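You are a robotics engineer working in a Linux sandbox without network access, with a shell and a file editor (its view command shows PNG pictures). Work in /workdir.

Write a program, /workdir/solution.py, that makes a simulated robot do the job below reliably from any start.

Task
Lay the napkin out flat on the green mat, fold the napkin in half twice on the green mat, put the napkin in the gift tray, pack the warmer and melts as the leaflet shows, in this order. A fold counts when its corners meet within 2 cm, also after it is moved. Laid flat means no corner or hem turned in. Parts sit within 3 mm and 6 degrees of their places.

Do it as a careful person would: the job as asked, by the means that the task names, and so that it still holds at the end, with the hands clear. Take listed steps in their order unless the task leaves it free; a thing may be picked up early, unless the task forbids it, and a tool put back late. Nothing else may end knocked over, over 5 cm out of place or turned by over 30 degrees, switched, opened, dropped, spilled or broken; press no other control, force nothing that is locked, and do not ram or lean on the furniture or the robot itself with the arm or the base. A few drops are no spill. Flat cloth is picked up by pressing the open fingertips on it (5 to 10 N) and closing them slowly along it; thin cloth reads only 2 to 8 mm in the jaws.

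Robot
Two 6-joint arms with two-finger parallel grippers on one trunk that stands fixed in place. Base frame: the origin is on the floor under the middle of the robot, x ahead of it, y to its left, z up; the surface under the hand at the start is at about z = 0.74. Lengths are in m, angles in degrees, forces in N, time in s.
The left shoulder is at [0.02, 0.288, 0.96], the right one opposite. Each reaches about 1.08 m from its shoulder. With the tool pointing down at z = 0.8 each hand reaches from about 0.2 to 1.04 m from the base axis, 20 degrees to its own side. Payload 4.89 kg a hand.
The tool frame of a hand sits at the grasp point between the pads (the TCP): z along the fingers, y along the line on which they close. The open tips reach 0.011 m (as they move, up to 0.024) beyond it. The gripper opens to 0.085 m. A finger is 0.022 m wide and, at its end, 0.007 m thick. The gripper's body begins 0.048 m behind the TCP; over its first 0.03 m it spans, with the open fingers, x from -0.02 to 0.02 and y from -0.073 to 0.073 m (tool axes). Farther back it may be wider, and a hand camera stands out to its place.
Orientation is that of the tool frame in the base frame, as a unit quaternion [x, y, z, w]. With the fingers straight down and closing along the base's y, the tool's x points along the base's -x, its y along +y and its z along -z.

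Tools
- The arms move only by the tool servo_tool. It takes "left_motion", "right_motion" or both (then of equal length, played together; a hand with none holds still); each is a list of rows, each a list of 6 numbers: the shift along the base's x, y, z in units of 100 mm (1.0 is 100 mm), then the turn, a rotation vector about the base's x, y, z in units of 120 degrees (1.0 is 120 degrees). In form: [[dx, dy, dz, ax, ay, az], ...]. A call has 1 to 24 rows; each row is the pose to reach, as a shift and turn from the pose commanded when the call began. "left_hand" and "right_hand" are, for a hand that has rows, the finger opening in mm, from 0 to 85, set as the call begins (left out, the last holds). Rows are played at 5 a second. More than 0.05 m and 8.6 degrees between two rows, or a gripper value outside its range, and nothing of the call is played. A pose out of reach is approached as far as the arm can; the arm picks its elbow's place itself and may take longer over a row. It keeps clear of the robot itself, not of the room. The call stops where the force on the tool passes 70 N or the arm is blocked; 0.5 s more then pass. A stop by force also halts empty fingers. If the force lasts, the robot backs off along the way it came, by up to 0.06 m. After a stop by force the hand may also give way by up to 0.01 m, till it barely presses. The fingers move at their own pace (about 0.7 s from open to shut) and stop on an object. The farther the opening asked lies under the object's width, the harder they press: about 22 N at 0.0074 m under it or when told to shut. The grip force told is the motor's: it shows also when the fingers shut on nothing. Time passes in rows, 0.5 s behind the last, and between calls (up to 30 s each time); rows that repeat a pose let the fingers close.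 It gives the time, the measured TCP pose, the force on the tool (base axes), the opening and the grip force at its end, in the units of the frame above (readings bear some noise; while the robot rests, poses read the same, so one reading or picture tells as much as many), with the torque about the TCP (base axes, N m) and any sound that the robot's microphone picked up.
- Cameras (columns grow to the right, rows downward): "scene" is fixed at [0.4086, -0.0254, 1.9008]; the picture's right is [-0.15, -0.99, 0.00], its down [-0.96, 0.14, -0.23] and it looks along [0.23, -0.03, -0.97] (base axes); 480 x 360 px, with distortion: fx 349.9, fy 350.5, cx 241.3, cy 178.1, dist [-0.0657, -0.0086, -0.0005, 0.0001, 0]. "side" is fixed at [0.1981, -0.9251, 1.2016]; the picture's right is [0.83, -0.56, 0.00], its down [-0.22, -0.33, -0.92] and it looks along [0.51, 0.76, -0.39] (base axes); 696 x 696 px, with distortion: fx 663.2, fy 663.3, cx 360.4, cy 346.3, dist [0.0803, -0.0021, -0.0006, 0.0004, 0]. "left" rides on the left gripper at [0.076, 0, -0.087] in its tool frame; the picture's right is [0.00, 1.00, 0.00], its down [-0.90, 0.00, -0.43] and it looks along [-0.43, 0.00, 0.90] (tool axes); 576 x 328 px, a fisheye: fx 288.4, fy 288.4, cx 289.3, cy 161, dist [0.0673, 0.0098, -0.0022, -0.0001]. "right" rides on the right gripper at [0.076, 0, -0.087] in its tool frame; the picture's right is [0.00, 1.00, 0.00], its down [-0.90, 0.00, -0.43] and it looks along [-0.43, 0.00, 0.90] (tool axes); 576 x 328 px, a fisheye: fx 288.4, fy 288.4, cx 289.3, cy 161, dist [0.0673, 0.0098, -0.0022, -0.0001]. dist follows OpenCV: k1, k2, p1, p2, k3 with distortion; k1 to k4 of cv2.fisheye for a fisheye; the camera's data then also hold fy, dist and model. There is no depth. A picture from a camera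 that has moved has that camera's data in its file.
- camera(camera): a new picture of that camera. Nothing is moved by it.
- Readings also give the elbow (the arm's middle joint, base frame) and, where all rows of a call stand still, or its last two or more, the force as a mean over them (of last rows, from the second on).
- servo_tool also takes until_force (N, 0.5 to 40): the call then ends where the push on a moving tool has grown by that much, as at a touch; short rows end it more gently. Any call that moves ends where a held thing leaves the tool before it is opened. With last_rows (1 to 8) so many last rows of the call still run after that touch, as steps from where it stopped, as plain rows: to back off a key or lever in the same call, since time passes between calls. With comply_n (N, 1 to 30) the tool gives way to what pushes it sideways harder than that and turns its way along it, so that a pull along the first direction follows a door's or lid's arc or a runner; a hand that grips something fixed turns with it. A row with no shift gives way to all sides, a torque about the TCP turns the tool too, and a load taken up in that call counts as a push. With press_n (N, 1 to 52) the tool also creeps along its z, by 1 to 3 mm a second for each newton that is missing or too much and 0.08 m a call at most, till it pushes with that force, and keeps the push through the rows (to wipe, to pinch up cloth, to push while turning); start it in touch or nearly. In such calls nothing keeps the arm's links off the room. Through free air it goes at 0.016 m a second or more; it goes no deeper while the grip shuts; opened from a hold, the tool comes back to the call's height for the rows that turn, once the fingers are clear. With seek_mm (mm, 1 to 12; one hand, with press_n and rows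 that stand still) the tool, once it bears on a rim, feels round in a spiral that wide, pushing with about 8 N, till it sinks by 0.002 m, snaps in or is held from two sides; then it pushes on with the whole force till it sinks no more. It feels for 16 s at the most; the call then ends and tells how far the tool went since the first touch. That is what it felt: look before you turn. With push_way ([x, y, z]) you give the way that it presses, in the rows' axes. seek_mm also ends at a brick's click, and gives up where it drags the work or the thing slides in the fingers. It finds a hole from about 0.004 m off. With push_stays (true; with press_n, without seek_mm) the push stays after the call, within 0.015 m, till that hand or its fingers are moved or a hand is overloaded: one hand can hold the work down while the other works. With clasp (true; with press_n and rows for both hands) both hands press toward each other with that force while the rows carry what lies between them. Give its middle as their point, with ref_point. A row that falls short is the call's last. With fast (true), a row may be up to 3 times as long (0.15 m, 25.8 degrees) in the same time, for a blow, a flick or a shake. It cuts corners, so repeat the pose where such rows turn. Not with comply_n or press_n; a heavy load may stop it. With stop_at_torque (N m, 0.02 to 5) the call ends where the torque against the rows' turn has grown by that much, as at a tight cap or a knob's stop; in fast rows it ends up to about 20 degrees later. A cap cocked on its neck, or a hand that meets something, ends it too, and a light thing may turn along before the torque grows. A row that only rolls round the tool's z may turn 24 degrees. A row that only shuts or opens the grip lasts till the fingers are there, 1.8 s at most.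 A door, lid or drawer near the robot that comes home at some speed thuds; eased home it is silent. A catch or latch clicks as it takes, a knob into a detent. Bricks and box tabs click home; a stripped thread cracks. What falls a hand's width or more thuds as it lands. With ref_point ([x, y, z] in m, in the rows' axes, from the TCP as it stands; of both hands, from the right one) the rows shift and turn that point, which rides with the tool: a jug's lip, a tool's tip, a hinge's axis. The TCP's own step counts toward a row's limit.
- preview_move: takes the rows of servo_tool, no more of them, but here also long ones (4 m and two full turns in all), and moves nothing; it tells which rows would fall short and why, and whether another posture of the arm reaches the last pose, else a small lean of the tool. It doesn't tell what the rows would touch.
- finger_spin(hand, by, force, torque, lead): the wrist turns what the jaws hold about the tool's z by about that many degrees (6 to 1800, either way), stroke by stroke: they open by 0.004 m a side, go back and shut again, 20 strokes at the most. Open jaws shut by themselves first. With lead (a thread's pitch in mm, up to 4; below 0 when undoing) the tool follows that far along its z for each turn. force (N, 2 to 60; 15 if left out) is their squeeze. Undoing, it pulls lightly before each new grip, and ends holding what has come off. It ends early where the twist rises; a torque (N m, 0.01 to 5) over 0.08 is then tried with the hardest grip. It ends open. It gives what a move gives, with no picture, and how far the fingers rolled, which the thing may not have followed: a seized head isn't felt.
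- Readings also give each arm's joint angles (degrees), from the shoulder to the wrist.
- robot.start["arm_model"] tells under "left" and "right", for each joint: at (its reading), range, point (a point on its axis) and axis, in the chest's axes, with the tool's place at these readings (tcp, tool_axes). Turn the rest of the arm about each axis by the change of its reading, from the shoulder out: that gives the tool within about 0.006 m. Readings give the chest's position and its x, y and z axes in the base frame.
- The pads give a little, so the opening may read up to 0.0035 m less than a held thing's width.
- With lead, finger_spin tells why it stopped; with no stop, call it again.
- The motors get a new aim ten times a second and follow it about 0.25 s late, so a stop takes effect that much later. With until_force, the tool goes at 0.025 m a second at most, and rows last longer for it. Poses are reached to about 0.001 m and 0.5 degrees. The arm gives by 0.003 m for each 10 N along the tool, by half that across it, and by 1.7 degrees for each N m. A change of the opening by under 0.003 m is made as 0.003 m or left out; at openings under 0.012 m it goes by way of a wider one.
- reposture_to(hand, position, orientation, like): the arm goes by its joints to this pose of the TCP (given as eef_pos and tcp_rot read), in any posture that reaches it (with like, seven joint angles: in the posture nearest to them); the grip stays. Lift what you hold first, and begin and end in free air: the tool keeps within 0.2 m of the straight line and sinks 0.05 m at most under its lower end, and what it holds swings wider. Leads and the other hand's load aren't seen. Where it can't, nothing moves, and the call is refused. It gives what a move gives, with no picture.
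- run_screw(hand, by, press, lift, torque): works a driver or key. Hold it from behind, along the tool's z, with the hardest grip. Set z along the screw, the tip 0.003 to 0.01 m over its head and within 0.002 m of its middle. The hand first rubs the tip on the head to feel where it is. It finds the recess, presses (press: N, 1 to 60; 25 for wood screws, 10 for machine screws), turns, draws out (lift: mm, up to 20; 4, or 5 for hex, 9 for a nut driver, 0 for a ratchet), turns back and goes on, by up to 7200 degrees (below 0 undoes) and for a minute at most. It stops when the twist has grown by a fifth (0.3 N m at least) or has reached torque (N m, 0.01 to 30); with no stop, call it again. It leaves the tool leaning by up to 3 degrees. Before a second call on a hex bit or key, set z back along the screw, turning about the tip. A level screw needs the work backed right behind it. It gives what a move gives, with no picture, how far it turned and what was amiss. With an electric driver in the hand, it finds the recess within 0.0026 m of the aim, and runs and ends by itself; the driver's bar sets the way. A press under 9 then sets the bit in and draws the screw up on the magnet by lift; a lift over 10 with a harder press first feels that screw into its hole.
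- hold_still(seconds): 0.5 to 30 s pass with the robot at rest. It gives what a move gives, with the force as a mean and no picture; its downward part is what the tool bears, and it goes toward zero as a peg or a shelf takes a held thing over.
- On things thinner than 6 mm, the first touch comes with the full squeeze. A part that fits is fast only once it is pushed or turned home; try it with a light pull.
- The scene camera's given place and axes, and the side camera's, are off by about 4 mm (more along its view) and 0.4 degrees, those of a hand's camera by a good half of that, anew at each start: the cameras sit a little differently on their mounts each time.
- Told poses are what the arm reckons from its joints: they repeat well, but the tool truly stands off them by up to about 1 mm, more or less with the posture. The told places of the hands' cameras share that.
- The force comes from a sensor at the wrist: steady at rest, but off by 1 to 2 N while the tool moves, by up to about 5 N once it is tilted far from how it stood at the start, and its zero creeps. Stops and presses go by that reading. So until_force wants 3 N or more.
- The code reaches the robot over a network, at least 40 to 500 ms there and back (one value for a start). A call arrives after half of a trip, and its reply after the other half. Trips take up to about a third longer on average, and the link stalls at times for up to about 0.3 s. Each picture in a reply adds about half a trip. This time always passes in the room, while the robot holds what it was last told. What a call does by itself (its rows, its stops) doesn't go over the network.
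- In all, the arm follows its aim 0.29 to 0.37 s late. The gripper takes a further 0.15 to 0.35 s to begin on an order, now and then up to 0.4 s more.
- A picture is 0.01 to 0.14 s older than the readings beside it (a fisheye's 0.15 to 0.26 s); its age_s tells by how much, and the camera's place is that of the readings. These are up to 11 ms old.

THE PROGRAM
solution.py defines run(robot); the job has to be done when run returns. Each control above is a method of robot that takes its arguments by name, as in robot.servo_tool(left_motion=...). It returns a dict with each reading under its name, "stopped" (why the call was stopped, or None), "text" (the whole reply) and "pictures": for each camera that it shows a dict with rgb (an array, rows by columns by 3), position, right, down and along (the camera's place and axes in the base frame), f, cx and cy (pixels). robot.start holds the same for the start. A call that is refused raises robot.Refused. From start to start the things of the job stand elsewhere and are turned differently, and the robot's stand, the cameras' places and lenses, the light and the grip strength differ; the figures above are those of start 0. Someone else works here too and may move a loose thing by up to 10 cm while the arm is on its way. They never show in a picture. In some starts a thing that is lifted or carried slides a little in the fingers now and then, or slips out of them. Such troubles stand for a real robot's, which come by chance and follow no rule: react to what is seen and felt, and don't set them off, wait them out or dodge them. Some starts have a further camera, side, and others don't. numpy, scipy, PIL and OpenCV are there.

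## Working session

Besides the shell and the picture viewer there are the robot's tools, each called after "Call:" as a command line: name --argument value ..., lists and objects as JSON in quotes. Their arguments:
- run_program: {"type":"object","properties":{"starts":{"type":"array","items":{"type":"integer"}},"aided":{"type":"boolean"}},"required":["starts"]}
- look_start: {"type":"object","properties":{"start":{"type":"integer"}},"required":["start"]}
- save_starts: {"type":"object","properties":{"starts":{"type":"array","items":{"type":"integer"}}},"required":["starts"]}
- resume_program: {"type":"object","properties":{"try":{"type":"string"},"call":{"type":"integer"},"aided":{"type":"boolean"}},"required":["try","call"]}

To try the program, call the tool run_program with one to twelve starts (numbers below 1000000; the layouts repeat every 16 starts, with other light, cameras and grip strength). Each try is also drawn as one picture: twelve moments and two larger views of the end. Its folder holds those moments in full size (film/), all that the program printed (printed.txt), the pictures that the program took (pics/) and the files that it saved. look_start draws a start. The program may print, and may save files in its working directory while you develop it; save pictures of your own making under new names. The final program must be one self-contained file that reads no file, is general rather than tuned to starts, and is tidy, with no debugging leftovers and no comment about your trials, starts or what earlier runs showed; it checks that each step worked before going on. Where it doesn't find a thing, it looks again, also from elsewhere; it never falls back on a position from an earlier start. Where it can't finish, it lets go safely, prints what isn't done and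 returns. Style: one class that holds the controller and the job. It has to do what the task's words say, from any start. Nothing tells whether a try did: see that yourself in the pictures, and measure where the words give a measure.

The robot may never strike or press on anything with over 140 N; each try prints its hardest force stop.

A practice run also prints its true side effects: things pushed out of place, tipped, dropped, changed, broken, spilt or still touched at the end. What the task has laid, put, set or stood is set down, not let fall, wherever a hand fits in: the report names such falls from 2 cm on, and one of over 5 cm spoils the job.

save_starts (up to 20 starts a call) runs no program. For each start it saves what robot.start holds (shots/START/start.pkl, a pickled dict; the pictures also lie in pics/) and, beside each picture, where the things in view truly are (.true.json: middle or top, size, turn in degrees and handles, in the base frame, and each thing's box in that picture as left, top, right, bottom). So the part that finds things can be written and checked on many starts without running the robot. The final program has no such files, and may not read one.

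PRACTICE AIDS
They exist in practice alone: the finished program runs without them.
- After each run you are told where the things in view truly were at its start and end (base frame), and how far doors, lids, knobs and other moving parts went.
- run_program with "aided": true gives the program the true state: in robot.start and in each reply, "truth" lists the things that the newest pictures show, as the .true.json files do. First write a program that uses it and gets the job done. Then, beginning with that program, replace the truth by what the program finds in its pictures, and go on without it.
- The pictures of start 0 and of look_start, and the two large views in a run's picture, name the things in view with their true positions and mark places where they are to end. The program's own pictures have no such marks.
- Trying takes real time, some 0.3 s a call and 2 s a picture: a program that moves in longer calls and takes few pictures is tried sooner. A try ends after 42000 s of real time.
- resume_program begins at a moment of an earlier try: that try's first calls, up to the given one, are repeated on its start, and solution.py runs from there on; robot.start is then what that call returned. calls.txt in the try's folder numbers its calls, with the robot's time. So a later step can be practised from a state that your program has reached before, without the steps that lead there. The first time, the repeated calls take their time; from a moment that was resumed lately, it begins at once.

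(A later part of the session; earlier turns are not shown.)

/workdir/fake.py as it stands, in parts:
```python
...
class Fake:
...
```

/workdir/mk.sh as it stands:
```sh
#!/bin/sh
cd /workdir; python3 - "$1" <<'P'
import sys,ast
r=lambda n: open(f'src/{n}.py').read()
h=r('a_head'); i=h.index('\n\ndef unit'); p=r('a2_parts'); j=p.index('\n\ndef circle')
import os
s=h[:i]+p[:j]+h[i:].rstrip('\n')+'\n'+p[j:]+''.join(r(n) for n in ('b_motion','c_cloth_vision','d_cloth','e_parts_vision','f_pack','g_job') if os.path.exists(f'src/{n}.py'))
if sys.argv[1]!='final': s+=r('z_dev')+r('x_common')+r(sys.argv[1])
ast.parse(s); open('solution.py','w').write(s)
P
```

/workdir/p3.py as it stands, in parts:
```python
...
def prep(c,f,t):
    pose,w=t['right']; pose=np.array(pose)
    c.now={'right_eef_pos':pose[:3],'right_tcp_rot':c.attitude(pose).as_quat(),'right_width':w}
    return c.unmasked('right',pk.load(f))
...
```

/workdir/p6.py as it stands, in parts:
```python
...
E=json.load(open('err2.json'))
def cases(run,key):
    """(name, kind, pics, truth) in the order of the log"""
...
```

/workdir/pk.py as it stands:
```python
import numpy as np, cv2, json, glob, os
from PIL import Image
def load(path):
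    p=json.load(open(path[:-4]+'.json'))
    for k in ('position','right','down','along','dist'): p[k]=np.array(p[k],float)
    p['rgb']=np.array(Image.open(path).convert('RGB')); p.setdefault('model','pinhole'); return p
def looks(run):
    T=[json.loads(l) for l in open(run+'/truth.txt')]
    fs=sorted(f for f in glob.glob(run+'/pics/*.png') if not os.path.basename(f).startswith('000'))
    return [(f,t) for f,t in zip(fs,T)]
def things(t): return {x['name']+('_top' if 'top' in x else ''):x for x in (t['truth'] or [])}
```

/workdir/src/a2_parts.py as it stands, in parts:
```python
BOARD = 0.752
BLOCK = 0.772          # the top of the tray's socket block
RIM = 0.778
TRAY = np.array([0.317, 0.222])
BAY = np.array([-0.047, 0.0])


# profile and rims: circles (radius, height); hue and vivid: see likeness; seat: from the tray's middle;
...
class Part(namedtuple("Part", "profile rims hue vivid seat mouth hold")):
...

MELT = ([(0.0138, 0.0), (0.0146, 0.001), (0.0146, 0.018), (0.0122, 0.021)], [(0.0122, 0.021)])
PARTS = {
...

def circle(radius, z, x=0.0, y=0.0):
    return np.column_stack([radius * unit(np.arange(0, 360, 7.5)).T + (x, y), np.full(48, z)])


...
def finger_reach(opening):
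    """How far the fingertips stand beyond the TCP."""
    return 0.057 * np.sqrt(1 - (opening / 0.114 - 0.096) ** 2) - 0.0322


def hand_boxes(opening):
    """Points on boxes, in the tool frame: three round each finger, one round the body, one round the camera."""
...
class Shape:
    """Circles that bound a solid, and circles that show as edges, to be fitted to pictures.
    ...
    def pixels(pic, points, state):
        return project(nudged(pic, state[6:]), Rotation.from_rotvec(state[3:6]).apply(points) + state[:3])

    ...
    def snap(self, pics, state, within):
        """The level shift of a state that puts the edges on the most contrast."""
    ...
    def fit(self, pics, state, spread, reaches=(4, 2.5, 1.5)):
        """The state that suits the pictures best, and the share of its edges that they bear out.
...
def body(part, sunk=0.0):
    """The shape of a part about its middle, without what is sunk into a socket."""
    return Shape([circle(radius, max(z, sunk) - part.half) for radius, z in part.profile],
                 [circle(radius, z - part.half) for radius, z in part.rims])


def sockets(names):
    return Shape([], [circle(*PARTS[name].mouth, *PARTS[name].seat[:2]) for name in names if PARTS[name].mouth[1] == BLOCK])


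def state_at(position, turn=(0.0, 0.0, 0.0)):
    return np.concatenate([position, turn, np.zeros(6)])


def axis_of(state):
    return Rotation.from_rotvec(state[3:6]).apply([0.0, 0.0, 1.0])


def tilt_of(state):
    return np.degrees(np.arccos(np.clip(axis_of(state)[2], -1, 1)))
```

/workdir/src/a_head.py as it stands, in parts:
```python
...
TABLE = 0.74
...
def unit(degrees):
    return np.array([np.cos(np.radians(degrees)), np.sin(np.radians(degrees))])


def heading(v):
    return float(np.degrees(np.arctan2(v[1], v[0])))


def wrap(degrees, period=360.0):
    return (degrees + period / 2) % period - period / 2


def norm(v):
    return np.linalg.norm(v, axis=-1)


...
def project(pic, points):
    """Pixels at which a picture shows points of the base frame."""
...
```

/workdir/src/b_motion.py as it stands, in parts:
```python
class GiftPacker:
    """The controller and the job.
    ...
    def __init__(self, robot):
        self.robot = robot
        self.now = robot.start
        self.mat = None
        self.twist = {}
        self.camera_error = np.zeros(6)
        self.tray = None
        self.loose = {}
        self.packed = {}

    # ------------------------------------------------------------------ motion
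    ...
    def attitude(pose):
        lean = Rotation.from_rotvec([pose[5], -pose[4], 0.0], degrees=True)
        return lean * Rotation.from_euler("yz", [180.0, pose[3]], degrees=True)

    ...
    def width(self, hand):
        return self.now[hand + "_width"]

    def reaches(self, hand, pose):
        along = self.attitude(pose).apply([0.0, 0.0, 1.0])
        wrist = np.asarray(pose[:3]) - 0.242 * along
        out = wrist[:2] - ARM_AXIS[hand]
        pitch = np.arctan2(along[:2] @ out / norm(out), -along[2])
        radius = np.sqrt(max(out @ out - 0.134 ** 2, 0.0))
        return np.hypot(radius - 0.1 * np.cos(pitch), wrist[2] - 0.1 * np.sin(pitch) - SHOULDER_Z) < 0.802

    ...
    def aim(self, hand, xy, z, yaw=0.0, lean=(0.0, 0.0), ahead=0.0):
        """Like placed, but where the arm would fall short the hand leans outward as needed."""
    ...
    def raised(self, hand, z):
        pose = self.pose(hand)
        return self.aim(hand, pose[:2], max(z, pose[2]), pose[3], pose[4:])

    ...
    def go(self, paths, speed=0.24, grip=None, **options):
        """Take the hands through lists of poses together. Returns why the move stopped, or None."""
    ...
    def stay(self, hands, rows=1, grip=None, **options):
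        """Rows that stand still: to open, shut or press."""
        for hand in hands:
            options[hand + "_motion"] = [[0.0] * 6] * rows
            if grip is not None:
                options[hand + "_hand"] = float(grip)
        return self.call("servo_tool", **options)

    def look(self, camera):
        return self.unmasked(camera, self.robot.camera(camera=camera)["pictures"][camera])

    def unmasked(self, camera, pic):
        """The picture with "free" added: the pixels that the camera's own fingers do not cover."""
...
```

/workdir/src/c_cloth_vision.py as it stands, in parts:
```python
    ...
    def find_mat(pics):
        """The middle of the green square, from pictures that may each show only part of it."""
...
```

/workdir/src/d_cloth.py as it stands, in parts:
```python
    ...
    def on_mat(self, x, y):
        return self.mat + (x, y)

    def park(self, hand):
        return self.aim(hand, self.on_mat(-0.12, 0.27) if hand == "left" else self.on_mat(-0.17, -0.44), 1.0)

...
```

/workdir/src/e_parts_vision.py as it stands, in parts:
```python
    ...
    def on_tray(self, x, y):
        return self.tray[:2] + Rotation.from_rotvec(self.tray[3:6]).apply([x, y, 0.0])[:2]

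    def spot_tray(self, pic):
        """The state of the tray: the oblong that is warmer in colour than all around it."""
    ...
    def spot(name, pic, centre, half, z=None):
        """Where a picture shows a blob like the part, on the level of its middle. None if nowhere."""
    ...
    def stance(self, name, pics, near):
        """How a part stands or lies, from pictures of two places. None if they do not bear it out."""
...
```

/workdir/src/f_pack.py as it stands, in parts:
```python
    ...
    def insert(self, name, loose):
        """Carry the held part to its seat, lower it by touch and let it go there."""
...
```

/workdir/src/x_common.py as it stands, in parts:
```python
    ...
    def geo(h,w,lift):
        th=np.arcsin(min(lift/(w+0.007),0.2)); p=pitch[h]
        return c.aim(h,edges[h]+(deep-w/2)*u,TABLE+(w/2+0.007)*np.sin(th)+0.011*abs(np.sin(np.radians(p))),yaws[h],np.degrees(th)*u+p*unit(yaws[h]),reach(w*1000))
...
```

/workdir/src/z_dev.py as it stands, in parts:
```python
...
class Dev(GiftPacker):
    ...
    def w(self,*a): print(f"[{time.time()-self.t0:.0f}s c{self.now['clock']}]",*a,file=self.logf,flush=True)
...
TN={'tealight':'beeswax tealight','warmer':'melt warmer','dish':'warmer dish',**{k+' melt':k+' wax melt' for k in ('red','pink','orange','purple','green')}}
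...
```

```bash
cd /workdir; for s in 0 5 12; do echo == $s; grep -E ' P .*(stance|held)|TEXT' runs/028_start$s/log.txt | grep -v -E 'force on the tool|went since|it sank' | sed -E 's/\[[0-9]+s /[/; s/np.float64//g; s/\[\(\(.*\)\]//' | cut -c1-150; done; python3 - <<'E'
import sys; sys.path.insert(0,'/workdir')
import pk,numpy as np
for run in ('008_start5','008_start12','028_start5','028_start12','028_start0','028_start2'):
    L=pk.looks('/workdir/runs/'+run); last={}
    for k,(f,t) in enumerate(L[:14]):
        for n,x in pk.things(t).items():
            if 'centre' in x and n!='napkin':
                if n in last and np.linalg.norm(np.subtract(x['centre'],last[n]))>0.01: print(run,k,n,last[n],x['centre'],x['tilt'],np.round(t['right'][0][:3],3))
                last[n]=x['centre']
E
```

```text
== 0
[c60.3] P tealight stance [576.6, -490.3, 759.4] tilt 4  TRUE [0.576, -0.491, 0.764] 0 err [0.6, 0.7, -4.6]
[c73.8] P tealight held [749.9, -200.9, 828.3] tilt 0 [-0.6  0.4  1.2] 0.81 TRUE [0.75, -0.201, 0.833] 0 err [-0.1, 0.1, -4.7]
[c105.7] P warmer stance [647.4, -420.1, 778.5] tilt 0  TRUE [0.647, -0.421, 0.781] 0 err [0.4, 0.9, -2.5]
[c120.0] P warmer held [754.7, -199.9, 829.5] tilt 1 [ 0.5  0.7 -0.3] 0.82 TRUE [0.755, -0.201, 0.831] 1 err [-0.3, 1.1, -1.5]
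[c152.2] P dish stance [765.4, -537.3, 761.6] tilt 3  TRUE [0.765, -0.538, 0.762] 0 err [0.4, 0.7, -0.4]
[c165.4] P dish held [753.8, -200.2, 864.1] tilt 2 [ 0.6  0.8 -0.8] 0.77 TRUE [0.754, -0.201, 0.865] 1 err [-0.2, 0.8, -0.9]
[c197.4] P red melt stance [494.4, -530.6, 761.7] tilt 1  TRUE [0.494, -0.531, 0.762] 0 err [0.4, 0.4, -0.3]
[c211.1] P red melt held [745.9, -199.0, 877.1] tilt 2 [-0.1  0.8  1.1] 0.77 TRUE [0.746, -0.2, 0.878] 0 err [-0.1, 1.0, -0.9]
[c243.6] P purple melt stance [635.3, -542.6, 761.5] tilt 2  TRUE [0.635, -0.543, 0.762] 0 err [0.3, 0.4, -0.5]
[c256.1] P purple melt held [771.3, -328.1, 810.4] tilt 2 [0.1 0.7 0.7] 0.83 TRUE [0.772, -0.329, 0.812] 0 err [-0.7, 0.9, -1.6]
[c295.8] P orange melt stance [720.1, -460.3, 762.1] tilt 2  TRUE [0.72, -0.461, 0.762] 0 err [0.1, 0.7, 0.1]
[c307.8] P orange melt held [772.1, -275.1, 821.1] tilt 2 [-0.4  0.3  1.4] 0.8 TRUE [0.772, -0.275, 0.822] 0 err [0.1, -0.1, -0.9]
[c342.4] P green melt stance [548.5, -423.4, 761.2] tilt 2  TRUE [0.548, -0.424, 0.762] 0 err [0.5, 0.6, -0.8]
[c354.3] P green melt held [719.4, -328.5, 810.7] tilt 2 [-0.1  0.3  0.3] 0.88 TRUE [0.72, -0.329, 0.812] 0 err [-0.6, 0.5, -1.3]
[c386.8] P pink melt stance [690.4, -521.5, 761.6] tilt 4  TRUE [0.69, -0.522, 0.762] 0 err [0.4, 0.5, -0.4]
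[c399.2] P pink melt held [719.1, -272.4, 821.8] tilt 2 [-0.2  0.7  0. ] 0.84 TRUE [0.719, -0.273, 0.823] 0 err [0.1, 0.6, -1.2]
== 5
[c55.8] P tealight stance [639.3, -276.3, 759.9] tilt 6  TRUE [0.639, -0.277, 0.764] 0 err [0.3, 0.7, -4.1]
[c68.5] P tealight held [846.3, -41.7, 808.9] tilt 1 [-1.2  0.6  0.3] 0.95 TRUE [0.846, -0.042, 0.814] 0 err [0.3, 0.3, -5.1]
[c98.8] P warmer stance [804.6, -284.4, 779.3] tilt 0  TRUE [0.804, -0.285, 0.781] 0 err [0.6, 0.6, -1.7]
[c111.4] P warmer held [855.5, -49.4, 830.2] tilt 0 [-0.5  0.7 -0.4] 0.79 TRUE [0.855, -0.05, 0.832] 0 err [0.5, 0.6, -1.8]
[c141.1] P dish stance [870.5, -396.7, 762.1] tilt 3  TRUE [0.87, -0.397, 0.762] 0 err [0.5, 0.3, 0.1]
[c153.9] P dish held [852.6, -51.0, 864.6] tilt 9 [ 1.6  0.4 -0.9] 0.54 TRUE [0.854, -0.051, 0.864] 0 err [-1.4, -0.0, 0.6]
[c182.8] P red melt stance [624.9, -473.5, 754.1] tilt 36  TRUE [0.624, -0.474, 0.756] 35 err [0.9, 0.5, -1.9]
[c214.6] P red melt stance [751.8, -406.0, 762.1] tilt 3  TRUE [0.751, -0.407, 0.762] 0 err [0.8, 1.0, 0.1]
[c227.1] P red melt held [847.7, -48.8, 875.6] tilt 2 [-1.6  0.7  1.9] 0.86 TRUE [0.847, -0.049, 0.878] 0 err [0.7, 0.2, -2.4]
[c256.6] P purple melt stance [716.4, -314.5, 762.2] tilt 3  TRUE [0.716, -0.315, 0.762] 0 err [0.4, 0.5, 0.2]
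[c267.4] P purple melt held [872.2, -177.7, 809.1] tilt 2 [-0.2  0.8  1.5] 0.83 TRUE [0.872, -0.178, 0.81] 1 err [0.2, 0.3, -0.9]
[c302.4] P orange melt stance [888.4, -314.4, 762.7] tilt 2  TRUE [0.888, -0.315, 0.762] 0 err [0.4, 0.6, 0.7]
[c314.0] P orange melt held [871.8, -123.6, 821.3] tilt 3 [0.1 0.7 1.8] 0.85 TRUE [0.871, -0.124, 0.822] 1 err [0.8, 0.4, -0.7]
[c346.4] P green melt stance [657.7, -375.4, 761.7] tilt 2  TRUE [0.657, -0.376, 0.762] 0 err [0.7, 0.6, -0.3]
[c357.8] P green melt held [820.5, -178.0, 811.3] tilt 2 [-0.4  0.8  0.4] 0.82 TRUE [0.82, -0.179, 0.813] 1 err [0.5, 1.0, -1.7]
[c393.6] P pink melt stance [728.5, -264.6, 762.5] tilt 2  TRUE [0.728, -0.265, 0.762] 0 err [0.5, 0.4, 0.5]
[c404.5] P pink melt held [819.0, -122.4, 821.3] tilt 3 [-0.2  0.5  0.8] 0.86 TRUE [0.819, -0.123, 0.823] 1 err [-0.0, 0.6, -1.7]
== 12
[c56.4] P tealight stance [689.5, -368.9, 758.4] tilt 4  TRUE [0.69, -0.369, 0.764] 0 err [-0.5, 0.1, -5.6]
[c68.7] P tealight held [648.1, -51.3, 838.4] tilt 0 [-0.  -0.1 -0.3] 0.84 TRUE [0.649, -0.051, 0.844] 0 err [-0.9, -0.3, -5.6]
[c98.8] P warmer stance [617.6, -296.6, 779.5] tilt 0  TRUE [0.619, -0.297, 0.781] 0 err [-1.4, 0.4, -1.5]
[c111.2] P warmer held [654.1, -51.2, 829.8] tilt 0 [ 0.3 -0.7 -0.4] 0.79 TRUE [0.655, -0.051, 0.831] 0 err [-0.9, -0.2, -1.2]
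[c139.8] P dish stance [617.6, -396.9, 762.7] tilt 4  TRUE [0.619, -0.397, 0.762] 0 err [-1.4, 0.1, 0.7]
[c152.7] P dish held [653.7, -52.6, 859.1] tilt 0 [-0.9 -0.3  4.2] 0.6 TRUE [0.654, -0.053, 0.863] 0 err [-0.3, 0.4, -3.9]
[c181.2] P red melt stance [397.2, -399.6, 762.0] tilt 3  TRUE [0.398, -0.4, 0.762] 0 err [-0.8, 0.4, 0.0]
[c193.8] P red melt held [645.5, -51.6, 877.0] tilt 1 [-0.6 -0.3  1.5] 0.82 TRUE [0.646, -0.052, 0.879] 1 err [-0.5, 0.4, -2.0]
[c222.4] P purple melt stance [522.3, -323.7, 761.3] tilt 2  TRUE [0.523, -0.324, 0.762] 0 err [-0.7, 0.3, -0.7]
[c233.8] P purple melt held [669.8, -179.0, 811.5] tilt 3 [ 0.5 -0.1  0.1] 0.79 TRUE [0.671, -0.179, 0.813] 0 err [-1.2, -0.0, -1.5]
[c262.7] P orange melt stance [530.6, -399.7, 761.2] tilt 3  TRUE [0.531, -0.4, 0.762] 0 err [-0.4, 0.3, -0.8]
[c274.6] P orange melt held [669.3, -130.8, 811.2] tilt 2 [ 0.7 -0.5 -0. ] 0.87 TRUE [0.67, -0.131, 0.812] 0 err [-0.7, 0.2, -0.8]
[c302.9] P green melt stance [447.5, -380.8, 761.1] tilt 3  TRUE [0.448, -0.381, 0.762] 0 err [-0.5, 0.2, -0.9]
[c314.2] P green melt held [617.6, -179.4, 811.9] tilt 2 [ 0.8 -0.4 -0. ] 0.82 TRUE [0.619, -0.179, 0.813] 0 err [-1.4, -0.4, -1.1]
[c349.6] P pink melt stance [467.4, -326.8, 762.1] tilt 5  TRUE [0.468, -0.327, 0.762] 0 err [-0.6, 0.2, 0.1]
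[c361.2] P pink melt held [613.7, -125.6, 840.0] tilt 2 [ 4.8 -0.4 -7.9] 0.57 TRUE [0.618, -0.124, 0.832] 0 err [-4.3, -1.6, 8.0]
008_start5 5 melt warmer [0.804, -0.285, 0.781] [0.8, -0.339, 0.781] 0 [ 0.804 -0.286  0.86 ]
008_start12 4 melt warmer [0.619, -0.297, 0.781] [0.544, -0.276, 0.781] 0 [ 0.618 -0.297  0.86 ]
028_start5 9 beeswax tealight [0.639, -0.277, 0.764] [0.846, -0.042, 0.814] 0 [ 0.846 -0.043  0.834]
028_start5 10 beeswax tealight [0.846, -0.042, 0.814] [0.837, -0.052, 0.773] 11 [ 0.838 -0.051  0.846]
028_start12 9 beeswax tealight [0.69, -0.369, 0.764] [0.649, -0.051, 0.844] 0 [ 0.648 -0.051  0.863]
028_start12 10 beeswax tealight [0.649, -0.051, 0.844] [0.637, -0.05, 0.77] 0 [ 0.636 -0.051  0.845]
028_start0 9 beeswax tealight [0.576, -0.491, 0.764] [0.75, -0.201, 0.833] 0 [ 0.749 -0.201  0.854]
028_start0 10 beeswax tealight [0.75, -0.201, 0.833] [0.737, -0.202, 0.773] 9 [ 0.738 -0.201  0.845]
028_start2 9 beeswax tealight [0.589, -0.36, 0.764] [0.792, -0.141, 0.814] 1 [ 0.792 -0.141  0.834]
028_start2 10 beeswax tealight [0.792, -0.141, 0.814] [0.787, -0.152, 0.77] 0 [ 0.788 -0.152  0.846]
```

```bash
cd /workdir; for s in 0 5 12 2; do echo == $s; grep -A9 'P tealight held' runs/028_start$s/log.txt | grep -v TEXT | sed -E 's/\[[0-9]+s /[/; s/STOP.*\|r/STOP |r/' | cut -c1-170; grep -B8 'P tealight held' runs/028_start$s/log.txt | grep right_hand | cut -c1-170; done; python3 - <<'E'
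from p6 import *
ims=[]
for s in (0,5):
    for n,k,ps,t in cases(f'runs/028_start{s}',f'028_{s}'):
        if n=='tealight' and k=='check':
            for p in ps:
                uv=project(p,t['centre']); ims.append(cv2.resize(cv2.getRectSubPix(p['rgb'],(130,130),tuple(map(float,uv))),(390,390),interpolation=cv2.INTER_CUBIC))
cv2.imwrite('v/m.png',np.hstack(ims)[...,::-1])
E
```

```text
== 0
[c73.8] P tealight held [749.9, -200.9, 828.3] tilt 0 [-0.6  0.4  1.2] 0.81 TRUE [0.75, -0.201, 0.833] 0 err [-0.1, 0.1, -4.7]
[c75.6]    servo_tool {'right_motion': 4}  |r [0.7382, -0.2004, 0.8069][0.0, 0.0, 0.0] F[0.3, -0.4, -0.1] w0.0372 g18.7
[c78.0]    servo_tool {'until_force': 5, 'right_motion': 11} STOP |r [0.7381, -0.2011, 0.7964][-0.0, 0.0, 0.0] F[-0.4, 0.1, 0.4] w0.0372 g18.9
[c78.0] short 5.2
[c79.4]    servo_tool {'right_motion': 1, 'right_hand': 46.0}  |r [0.7382, -0.2011, 0.7964][-0.0, 0.0, 0.0] F[-0.2, 0.3, 0.2] w0.0464 g0.0
[c81.1]    servo_tool {'right_motion': 4}  |r [0.7378, -0.2009, 0.8314][-0.0, 0.0, 0.0] F[0.3, -0.7, -0.4] w0.0464 g0.1
[c82.3]    servo_tool {'right_motion': 2}  |r [0.738, -0.2008, 0.89][-0.0, 0.0, -0.0] F[0.0, -0.6, -0.2] w0.0464 g0.0
[c84.3]    servo_tool {'right_motion': 5, 'right_hand': 85.0}  |r [0.7383, -0.201, 0.8458][-20.0, 0.0, 0.0] F[0.0, -0.2, 0.0] w0.0851 g0.1
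[c85.3]    servo_tool {'right_motion': 1}  |r [0.7385, -0.2009, 0.8449][-20.0, 0.0, 0.0] F[-0.1, -0.4, 0.1] w0.0851 g0.0
[162s c68.8]    servo_tool {'right_motion': 1, 'right_hand': 30.0}  |r [0.5761, -0.4897, 0.7846][-0.0, 0.0, 0.0] F[-0.3, 0.3, -0.2] w0.0372 g18.7
== 5
[c68.5] P tealight held [846.3, -41.7, 808.9] tilt 1 [-1.2  0.6  0.3] 0.95 TRUE [0.846, -0.042, 0.814] 0 err [0.3, 0.3, -5.1]
[c69.9]    servo_tool {'right_motion': 3}  |r [0.8382, -0.051, 0.8078][45.0, -0.0, 0.0] F[0.2, 0.3, 0.0] w0.0376 g25.3
[c72.5]    servo_tool {'until_force': 5, 'right_motion': 12} STOP |r [0.8378, -0.0511, 0.7957][45.0, -0.0, -0.0] F[0.2, 0.3, 0.5] w0.0376 g25.5
[c72.5] short 4.5
[c74.0]    servo_tool {'right_motion': 1, 'right_hand': 46.0}  |r [0.8378, -0.0511, 0.7958][45.0, -0.0, -0.0] F[0.1, 0.2, 0.4] w0.0464 g0.1
[c75.5]    servo_tool {'right_motion': 4}  |r [0.8375, -0.0509, 0.8312][45.0, -0.0, -0.0] F[0.1, 0.1, -0.8] w0.0464 g0.1
[c76.7]    servo_tool {'right_motion': 2}  |r [0.8371, -0.051, 0.8893][45.0, -0.0, -0.0] F[0.3, 0.2, -0.7] w0.0464 g0.1
[c79.5]    servo_tool {'right_motion': 11, 'right_hand': 85.0}  |r [0.8383, -0.0506, 0.8459][-20.0, -0.0, -0.0] F[0.5, 0.0, 0.2] w0.0851 g0.0
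[c80.5]    servo_tool {'right_motion': 1}  |r [0.8383, -0.0506, 0.846][-20.0, -0.0, -0.0] F[0.4, 0.0, 0.1] w0.0851 g0.0
[156s c64.2]    servo_tool {'right_motion': 1, 'right_hand': 30.0}  |r [0.6384, -0.2759, 0.7843][-0.0, -0.0, -0.0] F[0.2, 0.2, 0.2] w0.0376 g25.5
== 12
[c68.7] P tealight held [648.1, -51.3, 838.4] tilt 0 [-0.  -0.1 -0.3] 0.84 TRUE [0.649, -0.051, 0.844] 0 err [-0.9, -0.3, -5.6]
[c70.5]    servo_tool {'right_motion': 5}  |r [0.6368, -0.0507, 0.8075][0.0, 0.0, 0.0] F[-0.2, 0.0, -0.5] w0.0371 g29.1
[c73.6]    servo_tool {'until_force': 5, 'right_motion': 12}  |r [0.6366, -0.051, 0.789][-0.0, 0.0, 0.0] F[-0.1, 1.7, 3.9] w0.0371 g29.6
[c73.6] short -2.2
[c75.3]    servo_tool {'right_motion': 1, 'right_hand': 46.0}  |r [0.6365, -0.051, 0.7885][-0.0, 0.0, 0.0] F[-1.0, -0.7, -1.4] w0.0457 g0.1
[c76.8]    servo_tool {'right_motion': 4}  |r [0.6363, -0.0509, 0.8224][-0.0, 0.0, 0.0] F[-0.1, -0.1, -0.3] w0.0461 g0.1
[c77.9]    servo_tool {'right_motion': 2}  |r [0.636, -0.051, 0.8896][-0.0, 0.0, 0.0] F[0.2, 0.2, -0.4] w0.0461 g0.0
[c79.6]    servo_tool {'right_motion': 5, 'right_hand': 85.0}  |r [0.6365, -0.0512, 0.8452][-20.0, -0.0, -0.0] F[-0.4, 0.2, -0.2] w0.085 g0.0
[c80.5]    servo_tool {'right_motion': 1}  |r [0.6365, -0.0513, 0.8454][-20.0, -0.0, -0.0] F[-0.3, 0.4, -0.4] w0.085 g0.0
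[c80.5]    look right 11
[156s c64.0]    servo_tool {'right_motion': 1, 'right_hand': 30.0}  |r [0.6896, -0.3693, 0.7831][-0.0, 0.0, 0.0] F[-0.4, -0.2, 0.2] w0.0371 g29.6
== 2
[c67.9] P tealight held [792.5, -142.2, 809.6] tilt 0 [ 0.8 -0.4 -0.5] 0.93 TRUE [0.792, -0.141, 0.814] 1 err [0.5, -1.2, -4.4]
[c69.3]    servo_tool {'right_motion': 3}  |r [0.7876, -0.1529, 0.808][65.0, 0.0, -0.0] F[0.0, -0.2, 0.4] w0.0376 g17.5
[c72.3]    servo_tool {'until_force': 5, 'right_motion': 12} STOP |r [0.7875, -0.1523, 0.7901][65.0, -0.0, 0.0] F[-0.4, 0.3, 1.4] w0.0376 g17.5
[c72.3] short -1.1
[c73.6]    servo_tool {'right_motion': 1, 'right_hand': 46.0}  |r [0.7876, -0.1521, 0.7894][65.0, -0.0, 0.0] F[-0.8, -0.2, -0.7] w0.0461 g0.0
[c75.0]    servo_tool {'right_motion': 4}  |r [0.7873, -0.152, 0.8254][65.0, -0.0, 0.0] F[-0.3, 0.0, -0.5] w0.0464 g0.1
[c76.1]    servo_tool {'right_motion': 2}  |r [0.7871, -0.1523, 0.8892][65.0, -0.0, 0.0] F[-0.4, -0.1, 0.1] w0.0464 g0.0
[c79.3]    servo_tool {'right_motion': 13, 'right_hand': 85.0}  |r [0.7875, -0.152, 0.8454][-20.0, 0.0, 0.0] F[-0.2, -0.2, 0.6] w0.0852 g0.0
[c80.2]    servo_tool {'right_motion': 1}  |r [0.7875, -0.1521, 0.8455][-20.0, 0.0, 0.0] F[-0.5, -0.1, 0.3] w0.0852 g0.1
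[148s c62.3]    servo_tool {'right_motion': 1, 'right_hand': 30.0}  |r [0.5884, -0.3606, 0.7841][-70.0, 0.0, 0.0] F[-0.5, 0.1, 0.4] w0.0376 g17.7
```

View /workdir/v/m.png

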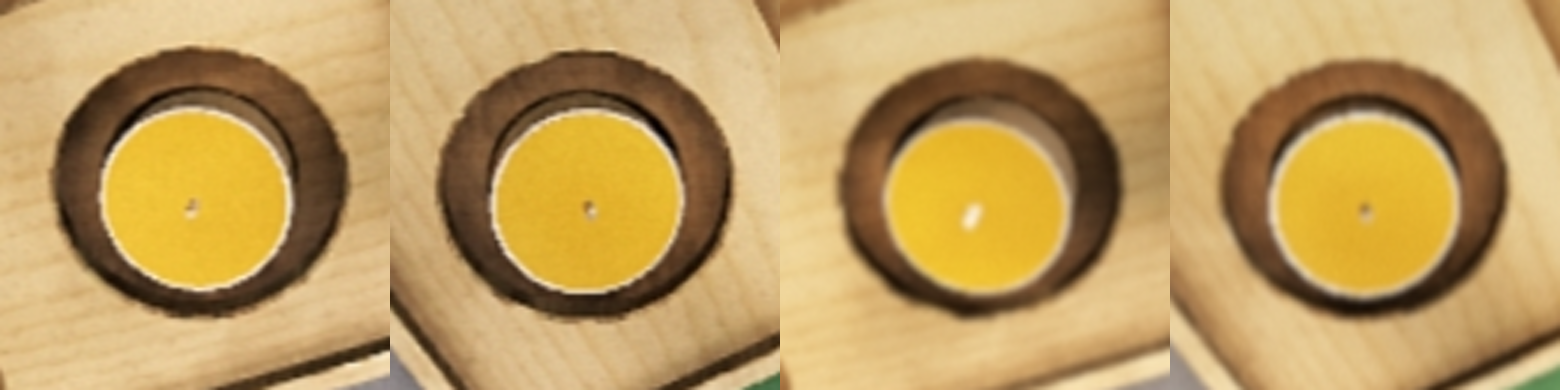

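```bash
cd /workdir; python3 - <<'E'
s=open('src/a2_parts.py').read()
i=s.index('MELT = ('); j=s.index('def circle')
s=s[:i]+'''MELT = ([(0.0138, 0.0), (0.0145, 0.001), (0.0145, 0.0178), (0.012, 0.021)], [(0.0145, 0.018)])
PARTS = {
    "tealight": Part([(0.019, 0.0), (0.019, 0.017)], [(0.019, 0.017)], 84, 0.55,
                     (0.105, 0.0548, 0.758), (0.0296, BLOCK), 0.011),
    "warmer": Part([(0.029, 0.0), (0.029, 0.0576)], [(0.029, 0.0576), (0.0244, 0.0576)], 183, 0.2,
                   (0.105, 0.0548, 0.765), (0.0296, BLOCK), 0.03),
    "dish": Part([(0.024, 0.0), (0.0292, 0.008), (0.0292, 0.021)], [(0.0292, 0.021)], None, 0.0,
                 (0.105, 0.0548, 0.816), (0.0291, 0.8226), 0.009),
    "red melt": Part(*MELT, 1, 0.7, (0.105, 0.0548, 0.826), (0.0292, 0.837), 0.012),
    "purple melt": Part(*MELT, -55, 0.45, (0.1304, -0.0718, 0.765), (0.0157, BLOCK), 0.009),
    "orange melt": Part(*MELT, 59, 0.6, (0.1304, -0.0201, 0.765), (0.0157, BLOCK), 0.009),
    "green melt": Part(*MELT, 132, 0.35, (0.0796, -0.0718, 0.765), (0.0157, BLOCK), 0.009),
    "pink melt": Part(*MELT, -20, 0.3, (0.0796, -0.0201, 0.765), (0.0157, BLOCK), 0.009),
}


'''+s[j:]
open('src/a2_parts.py','w').write(s)
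E
./mk.sh run17
cat > p8.py <<'E'
from p6 import *
R={}
for s in (0,2,5,12):
    run=f'runs/028_start{s}'; L=pk.looks(run); c=GiftPacker(types.SimpleNamespace(start={})); c.camera_error=np.array(E[f'028_{s}']); n=0; T={}; k0=0
    for line in open(run+'/log.txt'):
        m=re.search(r'look right (\d+)',line)
        if m: n=int(m.group(1)); T.update(pk.things(L[n-1][1]))
        m=re.search(r'\] P (\w+(?: melt)?) (\w+) ',line)
        if not m: continue
        name,kind=m.groups(); part=PARTS[name]; t=T[TN[name]]; cen=np.array(t['centre']); cen[2]+=part.half-t['size'][2]/2
        if kind=='last' and t['tilt']<5:
            st,q=body(part).fit([prep(c,*L[n-1])],state_at(cen+(.001,.001,0)),[.003,.003],(6,4,2.5,1.5)); R.setdefault(('last',name.split()[-1]),[]).append([*(st[:2]-cen[:2])*1000,q*100]); off=st[:2]-cen[:2]
        if kind=='held':
            p=prep(c,*L[n-1]); st,q=body(part).fit([p],state_at(cen),[.002,.002,.004],(4,2.5,1.5)); R.setdefault(('held',name.split()[-1]),[]).append([*(st[:2]-cen[:2]-off)*1000,(st[2]-cen[2])*1000,q*100])
            cv2.fillConvexPoly(p['free'],cv2.convexHull(Shape.pixels(p,body(part).solid*1.08,st).astype(np.int32)),0)
            tm=np.array(T['gift tray']['centre'][:2])+part.seat[:2] if part.mouth[1]==BLOCK else np.array(T[TN[{'dish':'warmer','red melt':'dish'}[name]]]['centre'][:2])
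            mo,q=Shape([],[circle(*part.mouth)]).fit([p],state_at([*tm+.001,0]),[.003,.003]); R.setdefault(('mouth',name if name=='red melt' else name.split()[-1]),[]).append([*(mo[:2]-tm-off)*1000,q*100])
        if kind=='check':
            ps=[prep(c,*l) for l in L[n-2:n]]; sh=body(part,(part.mouth[1]-part.seat[2])*(part.mouth[1]==BLOCK)); s0=state_at([*cen[:2],part.seat[2]+part.half])
            st,q=sh.fit(ps,sh.snap(ps,s0,.006),[.005,.005,.004,.1,.1]); R.setdefault(('check',name if name=='red melt' else name.split()[-1]),[]).append([*(st[:2]-cen[:2]-off)*1000,(st[2]-cen[2])*1000,tilt_of(st)-t['tilt'],q*100])
for k,v in sorted(R.items()): print(k,len(v),np.mean(v,0),np.std(v,0),np.min(v,0),np.max(v,0))
E
python3 p8.py
```

```text
('check', 'dish') 4 [-0.5 -0.1  1.3  0.9 86.3] [0.4 0.2 0.2 0.5 2. ] [-0.9 -0.3  1.   0.6 84.1] [-0.   0.2  1.7  1.7 89.3]
('check', 'melt') 16 [-0.9 -0.1  1.2  1.3 70.2] [0.5 0.3 0.3 0.7 2.3] [-1.7 -0.5  0.5  0.3 66.6] [-0.1  0.5  2.   2.5 74.4]
('check', 'red melt') 4 [-0.9 -0.1  1.2  1.6 86.1] [0.2 0.5 0.4 0.6 2.6] [-1.1 -0.8  0.5  0.9 82. ] [-0.6  0.5  1.5  2.5 88.5]
('check', 'tealight') 4 [-0.4  0.1  1.2  0.5 80. ] [0.4 0.4 0.6 4.4 2. ] [-0.8 -0.5  0.3 -5.8 77.9] [ 0.1  0.4  1.8  5.  82.6]
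('check', 'warmer') 4 [-1.1 -0.1  0.6  2.4 78.1] [0.5 0.2 0.2 0.1 2.7] [-1.8 -0.4  0.3  2.3 73.9] [-0.5  0.1  0.7  2.5 81.4]
('held', 'dish') 4 [ 0.2  0.1 -1.7 70.4] [0.8 0.3 2.5 4.1] [-0.7 -0.3 -4.4 65. ] [ 1.1  0.4  1.5 75.6]
('held', 'melt') 20 [-0.6 -0.1  0.2 76.2] [0.4 0.4 0.7 6.1] [-1.5 -0.9 -0.9 64.5] [ 0.   0.7  2.4 85.7]
('held', 'tealight') 4 [ 0.9  0.6 -2.1 78.8] [0.1 0.9 0.6 3.8] [ 0.8 -0.4 -2.6 74.3] [ 1.1  1.8 -1.2 84.7]
('held', 'warmer') 4 [ 0.7  0.  -0.4 66. ] [0.3 0.4 0.2 3. ] [ 0.3 -0.5 -0.6 61.5] [ 1.2  0.7 -0.  69.9]
('last', 'dish') 4 [ 0.5  0.1 75.8] [ 0.6  0.6 11.4] [-0.4 -0.9 64.4] [ 1.3  0.6 94. ]
('last', 'melt') 20 [ 0.9  0.2 76.4] [0.5 0.7 5.4] [-0.1 -1.1 65.6] [ 1.7  1.2 85.4]
('last', 'tealight') 4 [ 0.5 -0.  80. ] [ 0.4  0.8 10.3] [-0.1 -1.4 64.9] [ 1.   0.8 93.3]
('last', 'warmer') 4 [ 0.3  0.2 77.7] [0.6 0.6 1.8] [-0.5 -0.8 75.8] [ 1.1  0.8 80.3]
('mouth', 'dish') 4 [-0.1  0.4 87.1] [0.6 0.  3.5] [-0.7  0.4 82.8] [ 0.7  0.5 90.6]
('mouth', 'melt') 16 [-1.2 -0.1 91.2] [0.3 0.5 3.6] [-1.7 -0.7 83.1] [-0.7  1.  96.1]
('mouth', 'red melt') 4 [-0.1 -0.2 66.5] [ 1.9  0.2 15.6] [-1.9 -0.5 47.1] [ 3.1  0.  83.7]
('mouth', 'tealight') 4 [-0.9  0.5 90.6] [0.2 0.3 3. ] [-1.2 -0.1 85.8] [-0.7  0.7 93.7]
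('mouth', 'warmer') 4 [-0.6  0.3 86.8] [0.1 0.4 7.9] [-0.7 -0.2 73.3] [-0.4  0.9 92.5]
```

```bash
cd /workdir; python3 - <<'E'
s=open('src/b_motion.py').read()
s=s.replace("        self.packed = {}\n","        self.packed = []\n")
open('src/b_motion.py','w').write(s)
s=open('src/a2_parts.py').read()
s=s.replace("BAY = np.array([-0.047, 0.0])\n","BAY = np.array([-0.047, 0.0])\nUP = np.array([0, 0, 1.0, 0, 0, 0])\n")
open('src/a2_parts.py','w').write(s)
E
cat > src/f_pack.py <<'E'
    # ------------------------------------------------------------------ packing the parts

    def move(self, *poses, speed=0.24, opening=None, **options):
        grip = None if opening is None else {"right": 1000 * opening}
        return self.go({"right": list(poses)}, speed, grip, **options)

    def watch(self):
        """A picture from the right hand, once it has come to rest."""
        self.stay(["right"])
        return self.look("right")

    def view(self, xy, z, yaw):
        now, path = self.pose("right"), [self.aim("right", xy, z, yaw)]
        if norm(now[:2] - xy) > 0.03:
            path = [self.raised("right", 0.89), self.aim("right", xy, max(z, 0.89), yaw)] + path
        elif now[2] < z - 0.02:
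            path = [self.raised("right", z - 0.02)] + path
        self.move(*path, opening=0.085 if now[2] > z - 0.03 else None)
        return self.watch()

    def overviews(self):
        for x, y, z, yaw in ((-0.16, -0.54, 1.1, 0), (-0.02, -0.6, 1.03, 50), (-0.02, -0.38, 1.03, -50)):
            yield self.view(self.on_mat(x, y), z, yaw)

    def find_tray(self):
        for pic in self.overviews():
            tray = self.spot_tray(pic)
            if tray is not None:
                self.tray = tray
                self.spot_loose(pic, self.on_tray(0.0, -0.25), (0.2, 0.17))
                return True
        return False

    def spot_loose(self, pic, centre, half):
        spots = {name: self.spot(name, pic, centre, half) for name in PARTS if name not in self.packed}
        self.loose.update({name: spot for name, spot in spots.items() if spot is not None})
        return spots

    def calibrate(self):
        """Look at the sockets from several sides, which tells both their place and how the camera sits."""
        self.camera_error = np.zeros(6)
        pics = [self.view(self.on_tray(x, y), z, yaw)
                for x, y, z, yaw in ((0.1, -0.02, 0.87, -85), (0.085, 0.0, 0.85, 0), (0.08, 0.0, 0.95, 0), (0.1, 0.0, 0.87, 85))]
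        shape = sockets(list(PARTS)[1:])
        state, share = shape.fit(pics, shape.snap(pics, self.tray, 0.012),
                                 [0.01, 0.01, 0, 0, 0, 0.05, 0.003, 0.003, 0.003, 0.005, 0.005, 0.005], (6, 4, 2.5, 1.5))
        self.w("calib", np.round(state * 1000, 1).tolist(), share)
        if share > 0.55:
            self.tray, self.camera_error = state_at(state[:3], state[3:6]), state[6:]
        return share > 0.55

    def leads(self, name):
        """Places at which a part may be: where it was last, then what views from above show."""
        if name in self.loose:
            yield self.loose[name]
        for half in ((0.2, 0.17), (0.26, 0.42)):
            for pic in self.overviews():
                near = self.spot_loose(pic, self.on_tray(0.0, -0.25), half)[name]
                if near is not None:
                    yield near

    def find(self, name):
        """The state of a loose part, and posts for the other parts round it. None if it is not seen."""
        part = PARTS[name]
        for near in self.leads(name):
            by_stack = self.packed and norm(near[:2] - self.seat_of("warmer")[:2]) < 0.11
            pics = [self.view(near[:2], max(near[2] + part.half + 0.085, 0.89 * bool(by_stack)), yaw) for yaw in (-40, 40)]
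            state = self.stance(name, pics, near)
            self.report(name, "stance", state, sorted([(round(q, 2), round(tilt_of(s)), round(heading(axis_of(s)))) for s, q in self.fits])[::-1][:5])
            if state is not None:
                self.loose[name] = state[:3]
                spots = list(self.loose.items())
                spots += [(other, self.spot(other, pic, state[:2], (0.11, 0.11))) for pic in pics for other in self.loose]
                return state, [(*spot[:2], PARTS[other].radius, spot[2] + PARTS[other].half) for other, spot in spots
                               if other != name and spot is not None and norm(spot[:2] - state[:2]) > 0.025]
        return None, []

    def seat_of(self, name):
        part = PARTS[name]
        return np.append(self.on_tray(*part.seat[:2]), part.seat[2] + part.half)

    def posts(self, loose):
        """What a hand must keep off, as upright posts (x, y, radius, top): the rim, the napkin, the leaflet, parts."""
        (x, y), steps = TRAY / 2 - 0.0035, np.linspace(-1, 1, 60)
        posts = [(*self.on_tray(*point), 0.0035, RIM) for s in steps
                 for point in ((x, s * y), (-x, s * y), (0.048, s * y), (s * x, y), (s * x, -y))]
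        posts += [(*self.on_tray(0.235 + back, 0.35 * s - 0.1), 0.03, TABLE + 2.7 * back + 0.03)
                  for s in steps for back in (0.0, 0.02, 0.045, 0.09)]
        posts += [(*self.seat_of(name)[:2], PARTS[name].radius, self.seat_of(name)[2] + PARTS[name].half)
                  for name in self.packed]
        return np.array(posts + loose)

    def clearance(self, pose, opening, posts, load=()):
        points = pose[:3] + self.attitude(pose).apply(np.concatenate([*hand_boxes(opening), *load]))
        beside = norm(points[:, None, :2] - posts[:, :2]) - posts[:, 2]
        return np.maximum(beside, points[:, None, 2] - posts[:, 3]).min()

    def roomiest(self, poses, opening, posts):
        """The pose that leaves the most room, and of equal ones the least turned."""
        return max(poses, key=lambda pose: min(self.clearance(pose, opening, posts), 0.01) - 2e-5 * abs(pose[3])
                   - (not self.reaches("right", pose + 0.1 * UP)))

    def gripping(self, part, middle, yaw, lean=(0.0, 0.0), depth=None):
        """The pose in which the fingertips reach `depth` past a part's middle."""
        depth = part.half - part.hold if depth is None else depth
        return self.placed(middle[:2], middle[2], yaw, lean, finger_reach(2 * part.radius) - depth)

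    def grips(self, part):
        return -0.005 < self.width("right") - 2 * part.radius < 0.003 and self.now["right_grasp_force"] > 5

    def take(self, name, state, pose):
        """Shut the jaws on a part, after a last look from close by. Tells whether they hold it."""
        part = PARTS[name]
        above = 2 * part.half - part.hold + 0.012 + 0.012 * (tilt_of(state) > 10)
        self.move(pose + max(self.pose("right")[2] - pose[2], above) * UP, pose + above * UP, opening=2 * part.radius + 0.014)
        again, share = body(part).fit([self.watch()], state, [0.003, 0.003], (6, 4, 2.5, 1.5))
        self.report(name, "last", again, round(share, 2))
        pose = pose + np.pad(again[:2] - state[:2], (0, 4))
        if share < 0.4 or self.move(pose + (above - 0.006) * UP, pose, speed=0.025, until_force=8):
            return False
        self.stay(["right"], grip=2000 * part.radius - 8)
        return self.grips(part)

    def release(self, part, wider=0.0045):
        self.stay(["right"], grip=max(2000 * part.radius + 1000 * wider, 1000 * self.width("right")))
        self.move(self.pose("right") + 0.035 * UP, speed=0.08)

    def ferry(self, name, goal, posts):
        """Carry a part to over a pose, as low as the things on the way allow. Tells whether it is still held."""
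        part, start = PARTS[name], self.pose("right")
        path, load = np.linspace(start, goal, 16), [circle(part.radius, finger_reach(2 * part.radius) + part.hold)]
        for z in np.arange(start[2] + 0.02, 1.0, 0.01):
            path[:, 2] = np.maximum(path[:, 2], z)
            if min(self.clearance(pose, 2 * part.radius, posts, load) for pose in path) > 0.012:
                break
        stopped = self.move(*path, speed=0.15)
        self.loose[name] = np.append(self.pose("right")[:2], BOARD + part.half)
        return not stopped and self.grips(part)

    def set_down(self, name, goal, posts):
        if self.ferry(name, goal, posts):
            self.move(goal + 0.012 * UP, speed=0.1)
            self.move(goal - 0.006 * UP, speed=0.01, until_force=4)

    def stand_up(self, name, state, loose):
        """Take a part that lies or leans, turn it up and set it down on a free spot of the board."""
        part, posts = PARTS[name], self.posts(loose)
        tilt, way = min(tilt_of(state), 90.0), heading(axis_of(state))
        low, high = min(tilt / 2, 20.0), min(tilt - min(tilt / 2, 20.0), 46.0)
        plans = {wrap(way): (high, low), wrap(way + 180): (low, high)}
        pose = self.roomiest([self.gripping(part, state, yaw, -first * unit(way), 0.007) for yaw, (first, _) in plans.items()],
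                             2 * part.radius + 0.014, posts)
        spots = [self.on_tray(x, y) for x in np.arange(-0.1, 0.07, 0.04) for y in np.arange(-0.3, -0.17, 0.04)]
        goals = [self.gripping(part, [*xy, BOARD + part.half + 0.005], pose[3], plans[pose[3]][1] * unit(way), 0.007) for xy in spots]
        if self.take(name, state, pose):
            self.set_down(name, max(goals, key=lambda goal: min(self.clearance(goal, 0.085, posts), 0.015)
                                    + min((norm(posts[:, :2] - goal[:2]) - posts[:, 2]).min(), 0.07)), posts)
        self.release(part, 0.014)

    def sight(self, name, pic, held):
        """Where a picture shows the socket or the part that the held part goes into. None if not near its place."""
        part, xy = PARTS[name], self.seat_of(name)[:2]
        cv2.fillConvexPoly(pic["free"], cv2.convexHull(Shape.pixels(pic, 1.08 * body(part).solid, held).astype(np.int32)), 0)
        if part.mouth[1] == BLOCK:
            shape, guess = Shape([], [circle(*part.mouth)]), state_at([*xy, 0.0])
        else:
            shape, guess = body(PARTS[self.packed[-1]]), state_at(self.seat_of(self.packed[-1]))
        state, share = shape.fit([pic], guess, [0.003, 0.003], (6, 4, 2.5, 1.5))
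        self.w("mouth", np.round((state[:2] - xy) * 1000, 1), round(share, 2))
        if share < 0.5 or norm(state[:2] - xy) > 0.005:
            return None
        if part.mouth[1] == BLOCK:
            self.tray[:2] += state[:2] - xy
        return state[:2]

    def insert(self, name, state, loose):
        """Take a part to its seat and lower it by touch. Tells whether it was let go there."""
        part, posts, seat = PARTS[name], self.posts(loose), self.seat_of(name)
        sunk, rest = part.mouth[1] - part.seat[2], BOARD + part.half
        level = np.append(state[:2], rest if abs(state[2] - rest) < 0.004 else state[2])
        origin = self.roomiest([self.gripping(part, level, yaw) for yaw in range(-100, 101, 10)], 2 * part.radius + 0.014, posts)
        pose = self.roomiest([self.gripping(part, seat, yaw) for yaw in range(-100, 101, 5)], 2 * part.radius + 0.005, posts)
        ahead = np.array([*(0.7 * part.radius * unit(pose[3])), 0.032 + sunk, 0, 0, 0])
        if not (self.take(name, state, origin) and self.ferry(name, pose + ahead, posts)):
            return False
        pic, now = self.watch(), self.pose("right")
        nominal = state_at(now[:3] + seat - pose[:3])
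        held, share = body(part).fit([pic], nominal, [0.002, 0.002, 0.004, 0.1, 0.1], (6, 4, 2.5, 1.5))
        self.report(name, "held", held, np.round(self.attitude(now).inv().apply(held[:3] - nominal[:3]) * 1000, 1), round(share, 2))
        self.report(name, "nominal", nominal, round(body(part).fit([pic], nominal, [0.0005, 0.0005, 0.0005], (2, 1.5))[1], 2))
        target = self.sight(name, pic, held)
        if target is None:
            self.set_down(name, origin, posts)
            self.release(part)
            self.find_tray()
            return False
        pose[:2] = target
        if self.move(np.array([*target, *now[2:]]), pose + (min(sunk, 0.007) + 0.006) * UP, speed=0.1):
            return False
        self.move(pose - 0.003 * UP, speed=0.008, until_force=5)
        self.w("short", round((self.pose("right")[2] - pose[2]) * 1000, 1))
        if self.grips(part) and name != "red melt" and self.pose("right")[2] - pose[2] > 0.003:
            self.stay(["right"], press_n=8, seek_mm=4)
            self.w("short", round((self.pose("right")[2] - pose[2]) * 1000, 1))
        return self.grips(part)

    def seated(self, name):
        """Look at a part in its seat from two sides. Returns its state, or None, and whether it sits well."""
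        part, seat = PARTS[name], self.seat_of(name)
        pics = [self.view(seat[:2], max(seat[2] + part.half + 0.07, 0.875 * ("dish" in self.packed)), yaw) for yaw in (-20, 60)]
        shape = body(part, (part.mouth[1] - part.seat[2]) * (part.mouth[1] == BLOCK))
        state, share = shape.fit(pics, shape.snap(pics, state_at(seat), 0.006), [0.005, 0.005, 0.005, 0.15, 0.15])
        self.report(name, "check", state, np.round((state[:3] - seat) * 1000, 1), round(share, 2))
        if share < 0.45 or self.spot(name, pics[0], seat[:2], (0.015, 0.015), seat[2]) is None and part.hue not in (None, 183):
            return None, False
        return state, norm(state[:2] - seat[:2]) < 0.0026 and state[2] - seat[2] < 0.0033 and tilt_of(state) < 6

    def press_home(self, name, state):
        """Press on a part's top with both fingertips."""
        part = PARTS[name]
        opening, top = 2 * part.radius - 0.014, self.seat_of(name)[2] + part.half
        pose = self.roomiest([self.placed(state[:2], top, yaw, (0, 0), finger_reach(opening)) for yaw in range(-100, 101, 10)],
                             opening, self.posts([]))
        self.move(pose + 0.04 * UP, pose + 0.012 * UP, opening=opening)
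        self.move(pose - 0.003 * UP, speed=0.008, until_force=6)
        self.move(pose + 0.04 * UP, speed=0.1)

    def pack(self, name):
        part, state, loose = PARTS[name], None, []
        for _ in range(8):
            if state is None:
                state, loose = self.find(name)
            if state is None:
                return False
            if tilt_of(state) > 9:
                self.stand_up(name, state, loose)
                state = None
                continue
            placed, state = self.insert(name, state, loose), None
            self.release(part)
            if placed:
                state, sits = self.seated(name)
                if state is not None and not sits and name != "red melt":
                    self.press_home(name, state)
                    state, sits = self.seated(name)
                if sits:
                    self.packed.append(name)
                    del self.loose[name]
                    return True
        return False

E
cat > src/run17.py <<'E'

def run(robot):
    c=Dev(robot); c.fits=[]
    c.mat=c.find_mat([c.unmasked(k,p) for k,p in robot.start['pictures'].items() if k in ('scene','left')])
    c.go({'left':c.park('left')})
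    if not (c.find_tray() and c.calibrate()): print('no tray'); return
    for n in PARTS:
        if not c.pack(n): print(n,'failed'); break
    c.view(c.on_tray(0.08,0),0.93,0)
E
./mk.sh run17; python3 - <<'E'
import sys; sys.path.insert(0,'/workdir')
import os; os.chdir('/tmp')
import fake,geo,numpy as np,solution as S
r=fake.Fake(0,lambda s,cam: geo.start(0)['pictures']['right'])
c=S.Dev(r); c.fits=[]; c.mat=np.array([.698,.098]); print(c.find_tray(),c.tray); print(c.calibrate()); c.camera_error=np.zeros(6)
st,loose=c.find('pink melt'); print(st,loose)
st=S.state_at([0.69,-0.522,0.7625]); part=S.PARTS['pink melt']
c.grips=lambda p:True; c.take=lambda *a:True
for n in S.PARTS:
    print(n,c.insert(n,st,[])); c.seated(n); c.press_home(n,st); c.packed.append(n)
c.packed=[]; c.stand_up('red melt',S.state_at([.6,-.64,.755],[1.57,0,0]),[])
c.stance=lambda *a:st; print(c.pack('tealight'))
E
```

```text
True [ 0.62844683 -0.26037479  0.          0.          0.         -0.00183728
  0.          0.          0.          0.          0.          0.        ]
True
None []
tealight True
warmer True
dish False
red melt False
purple melt True
orange melt True
green melt True
pink melt True
False
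```

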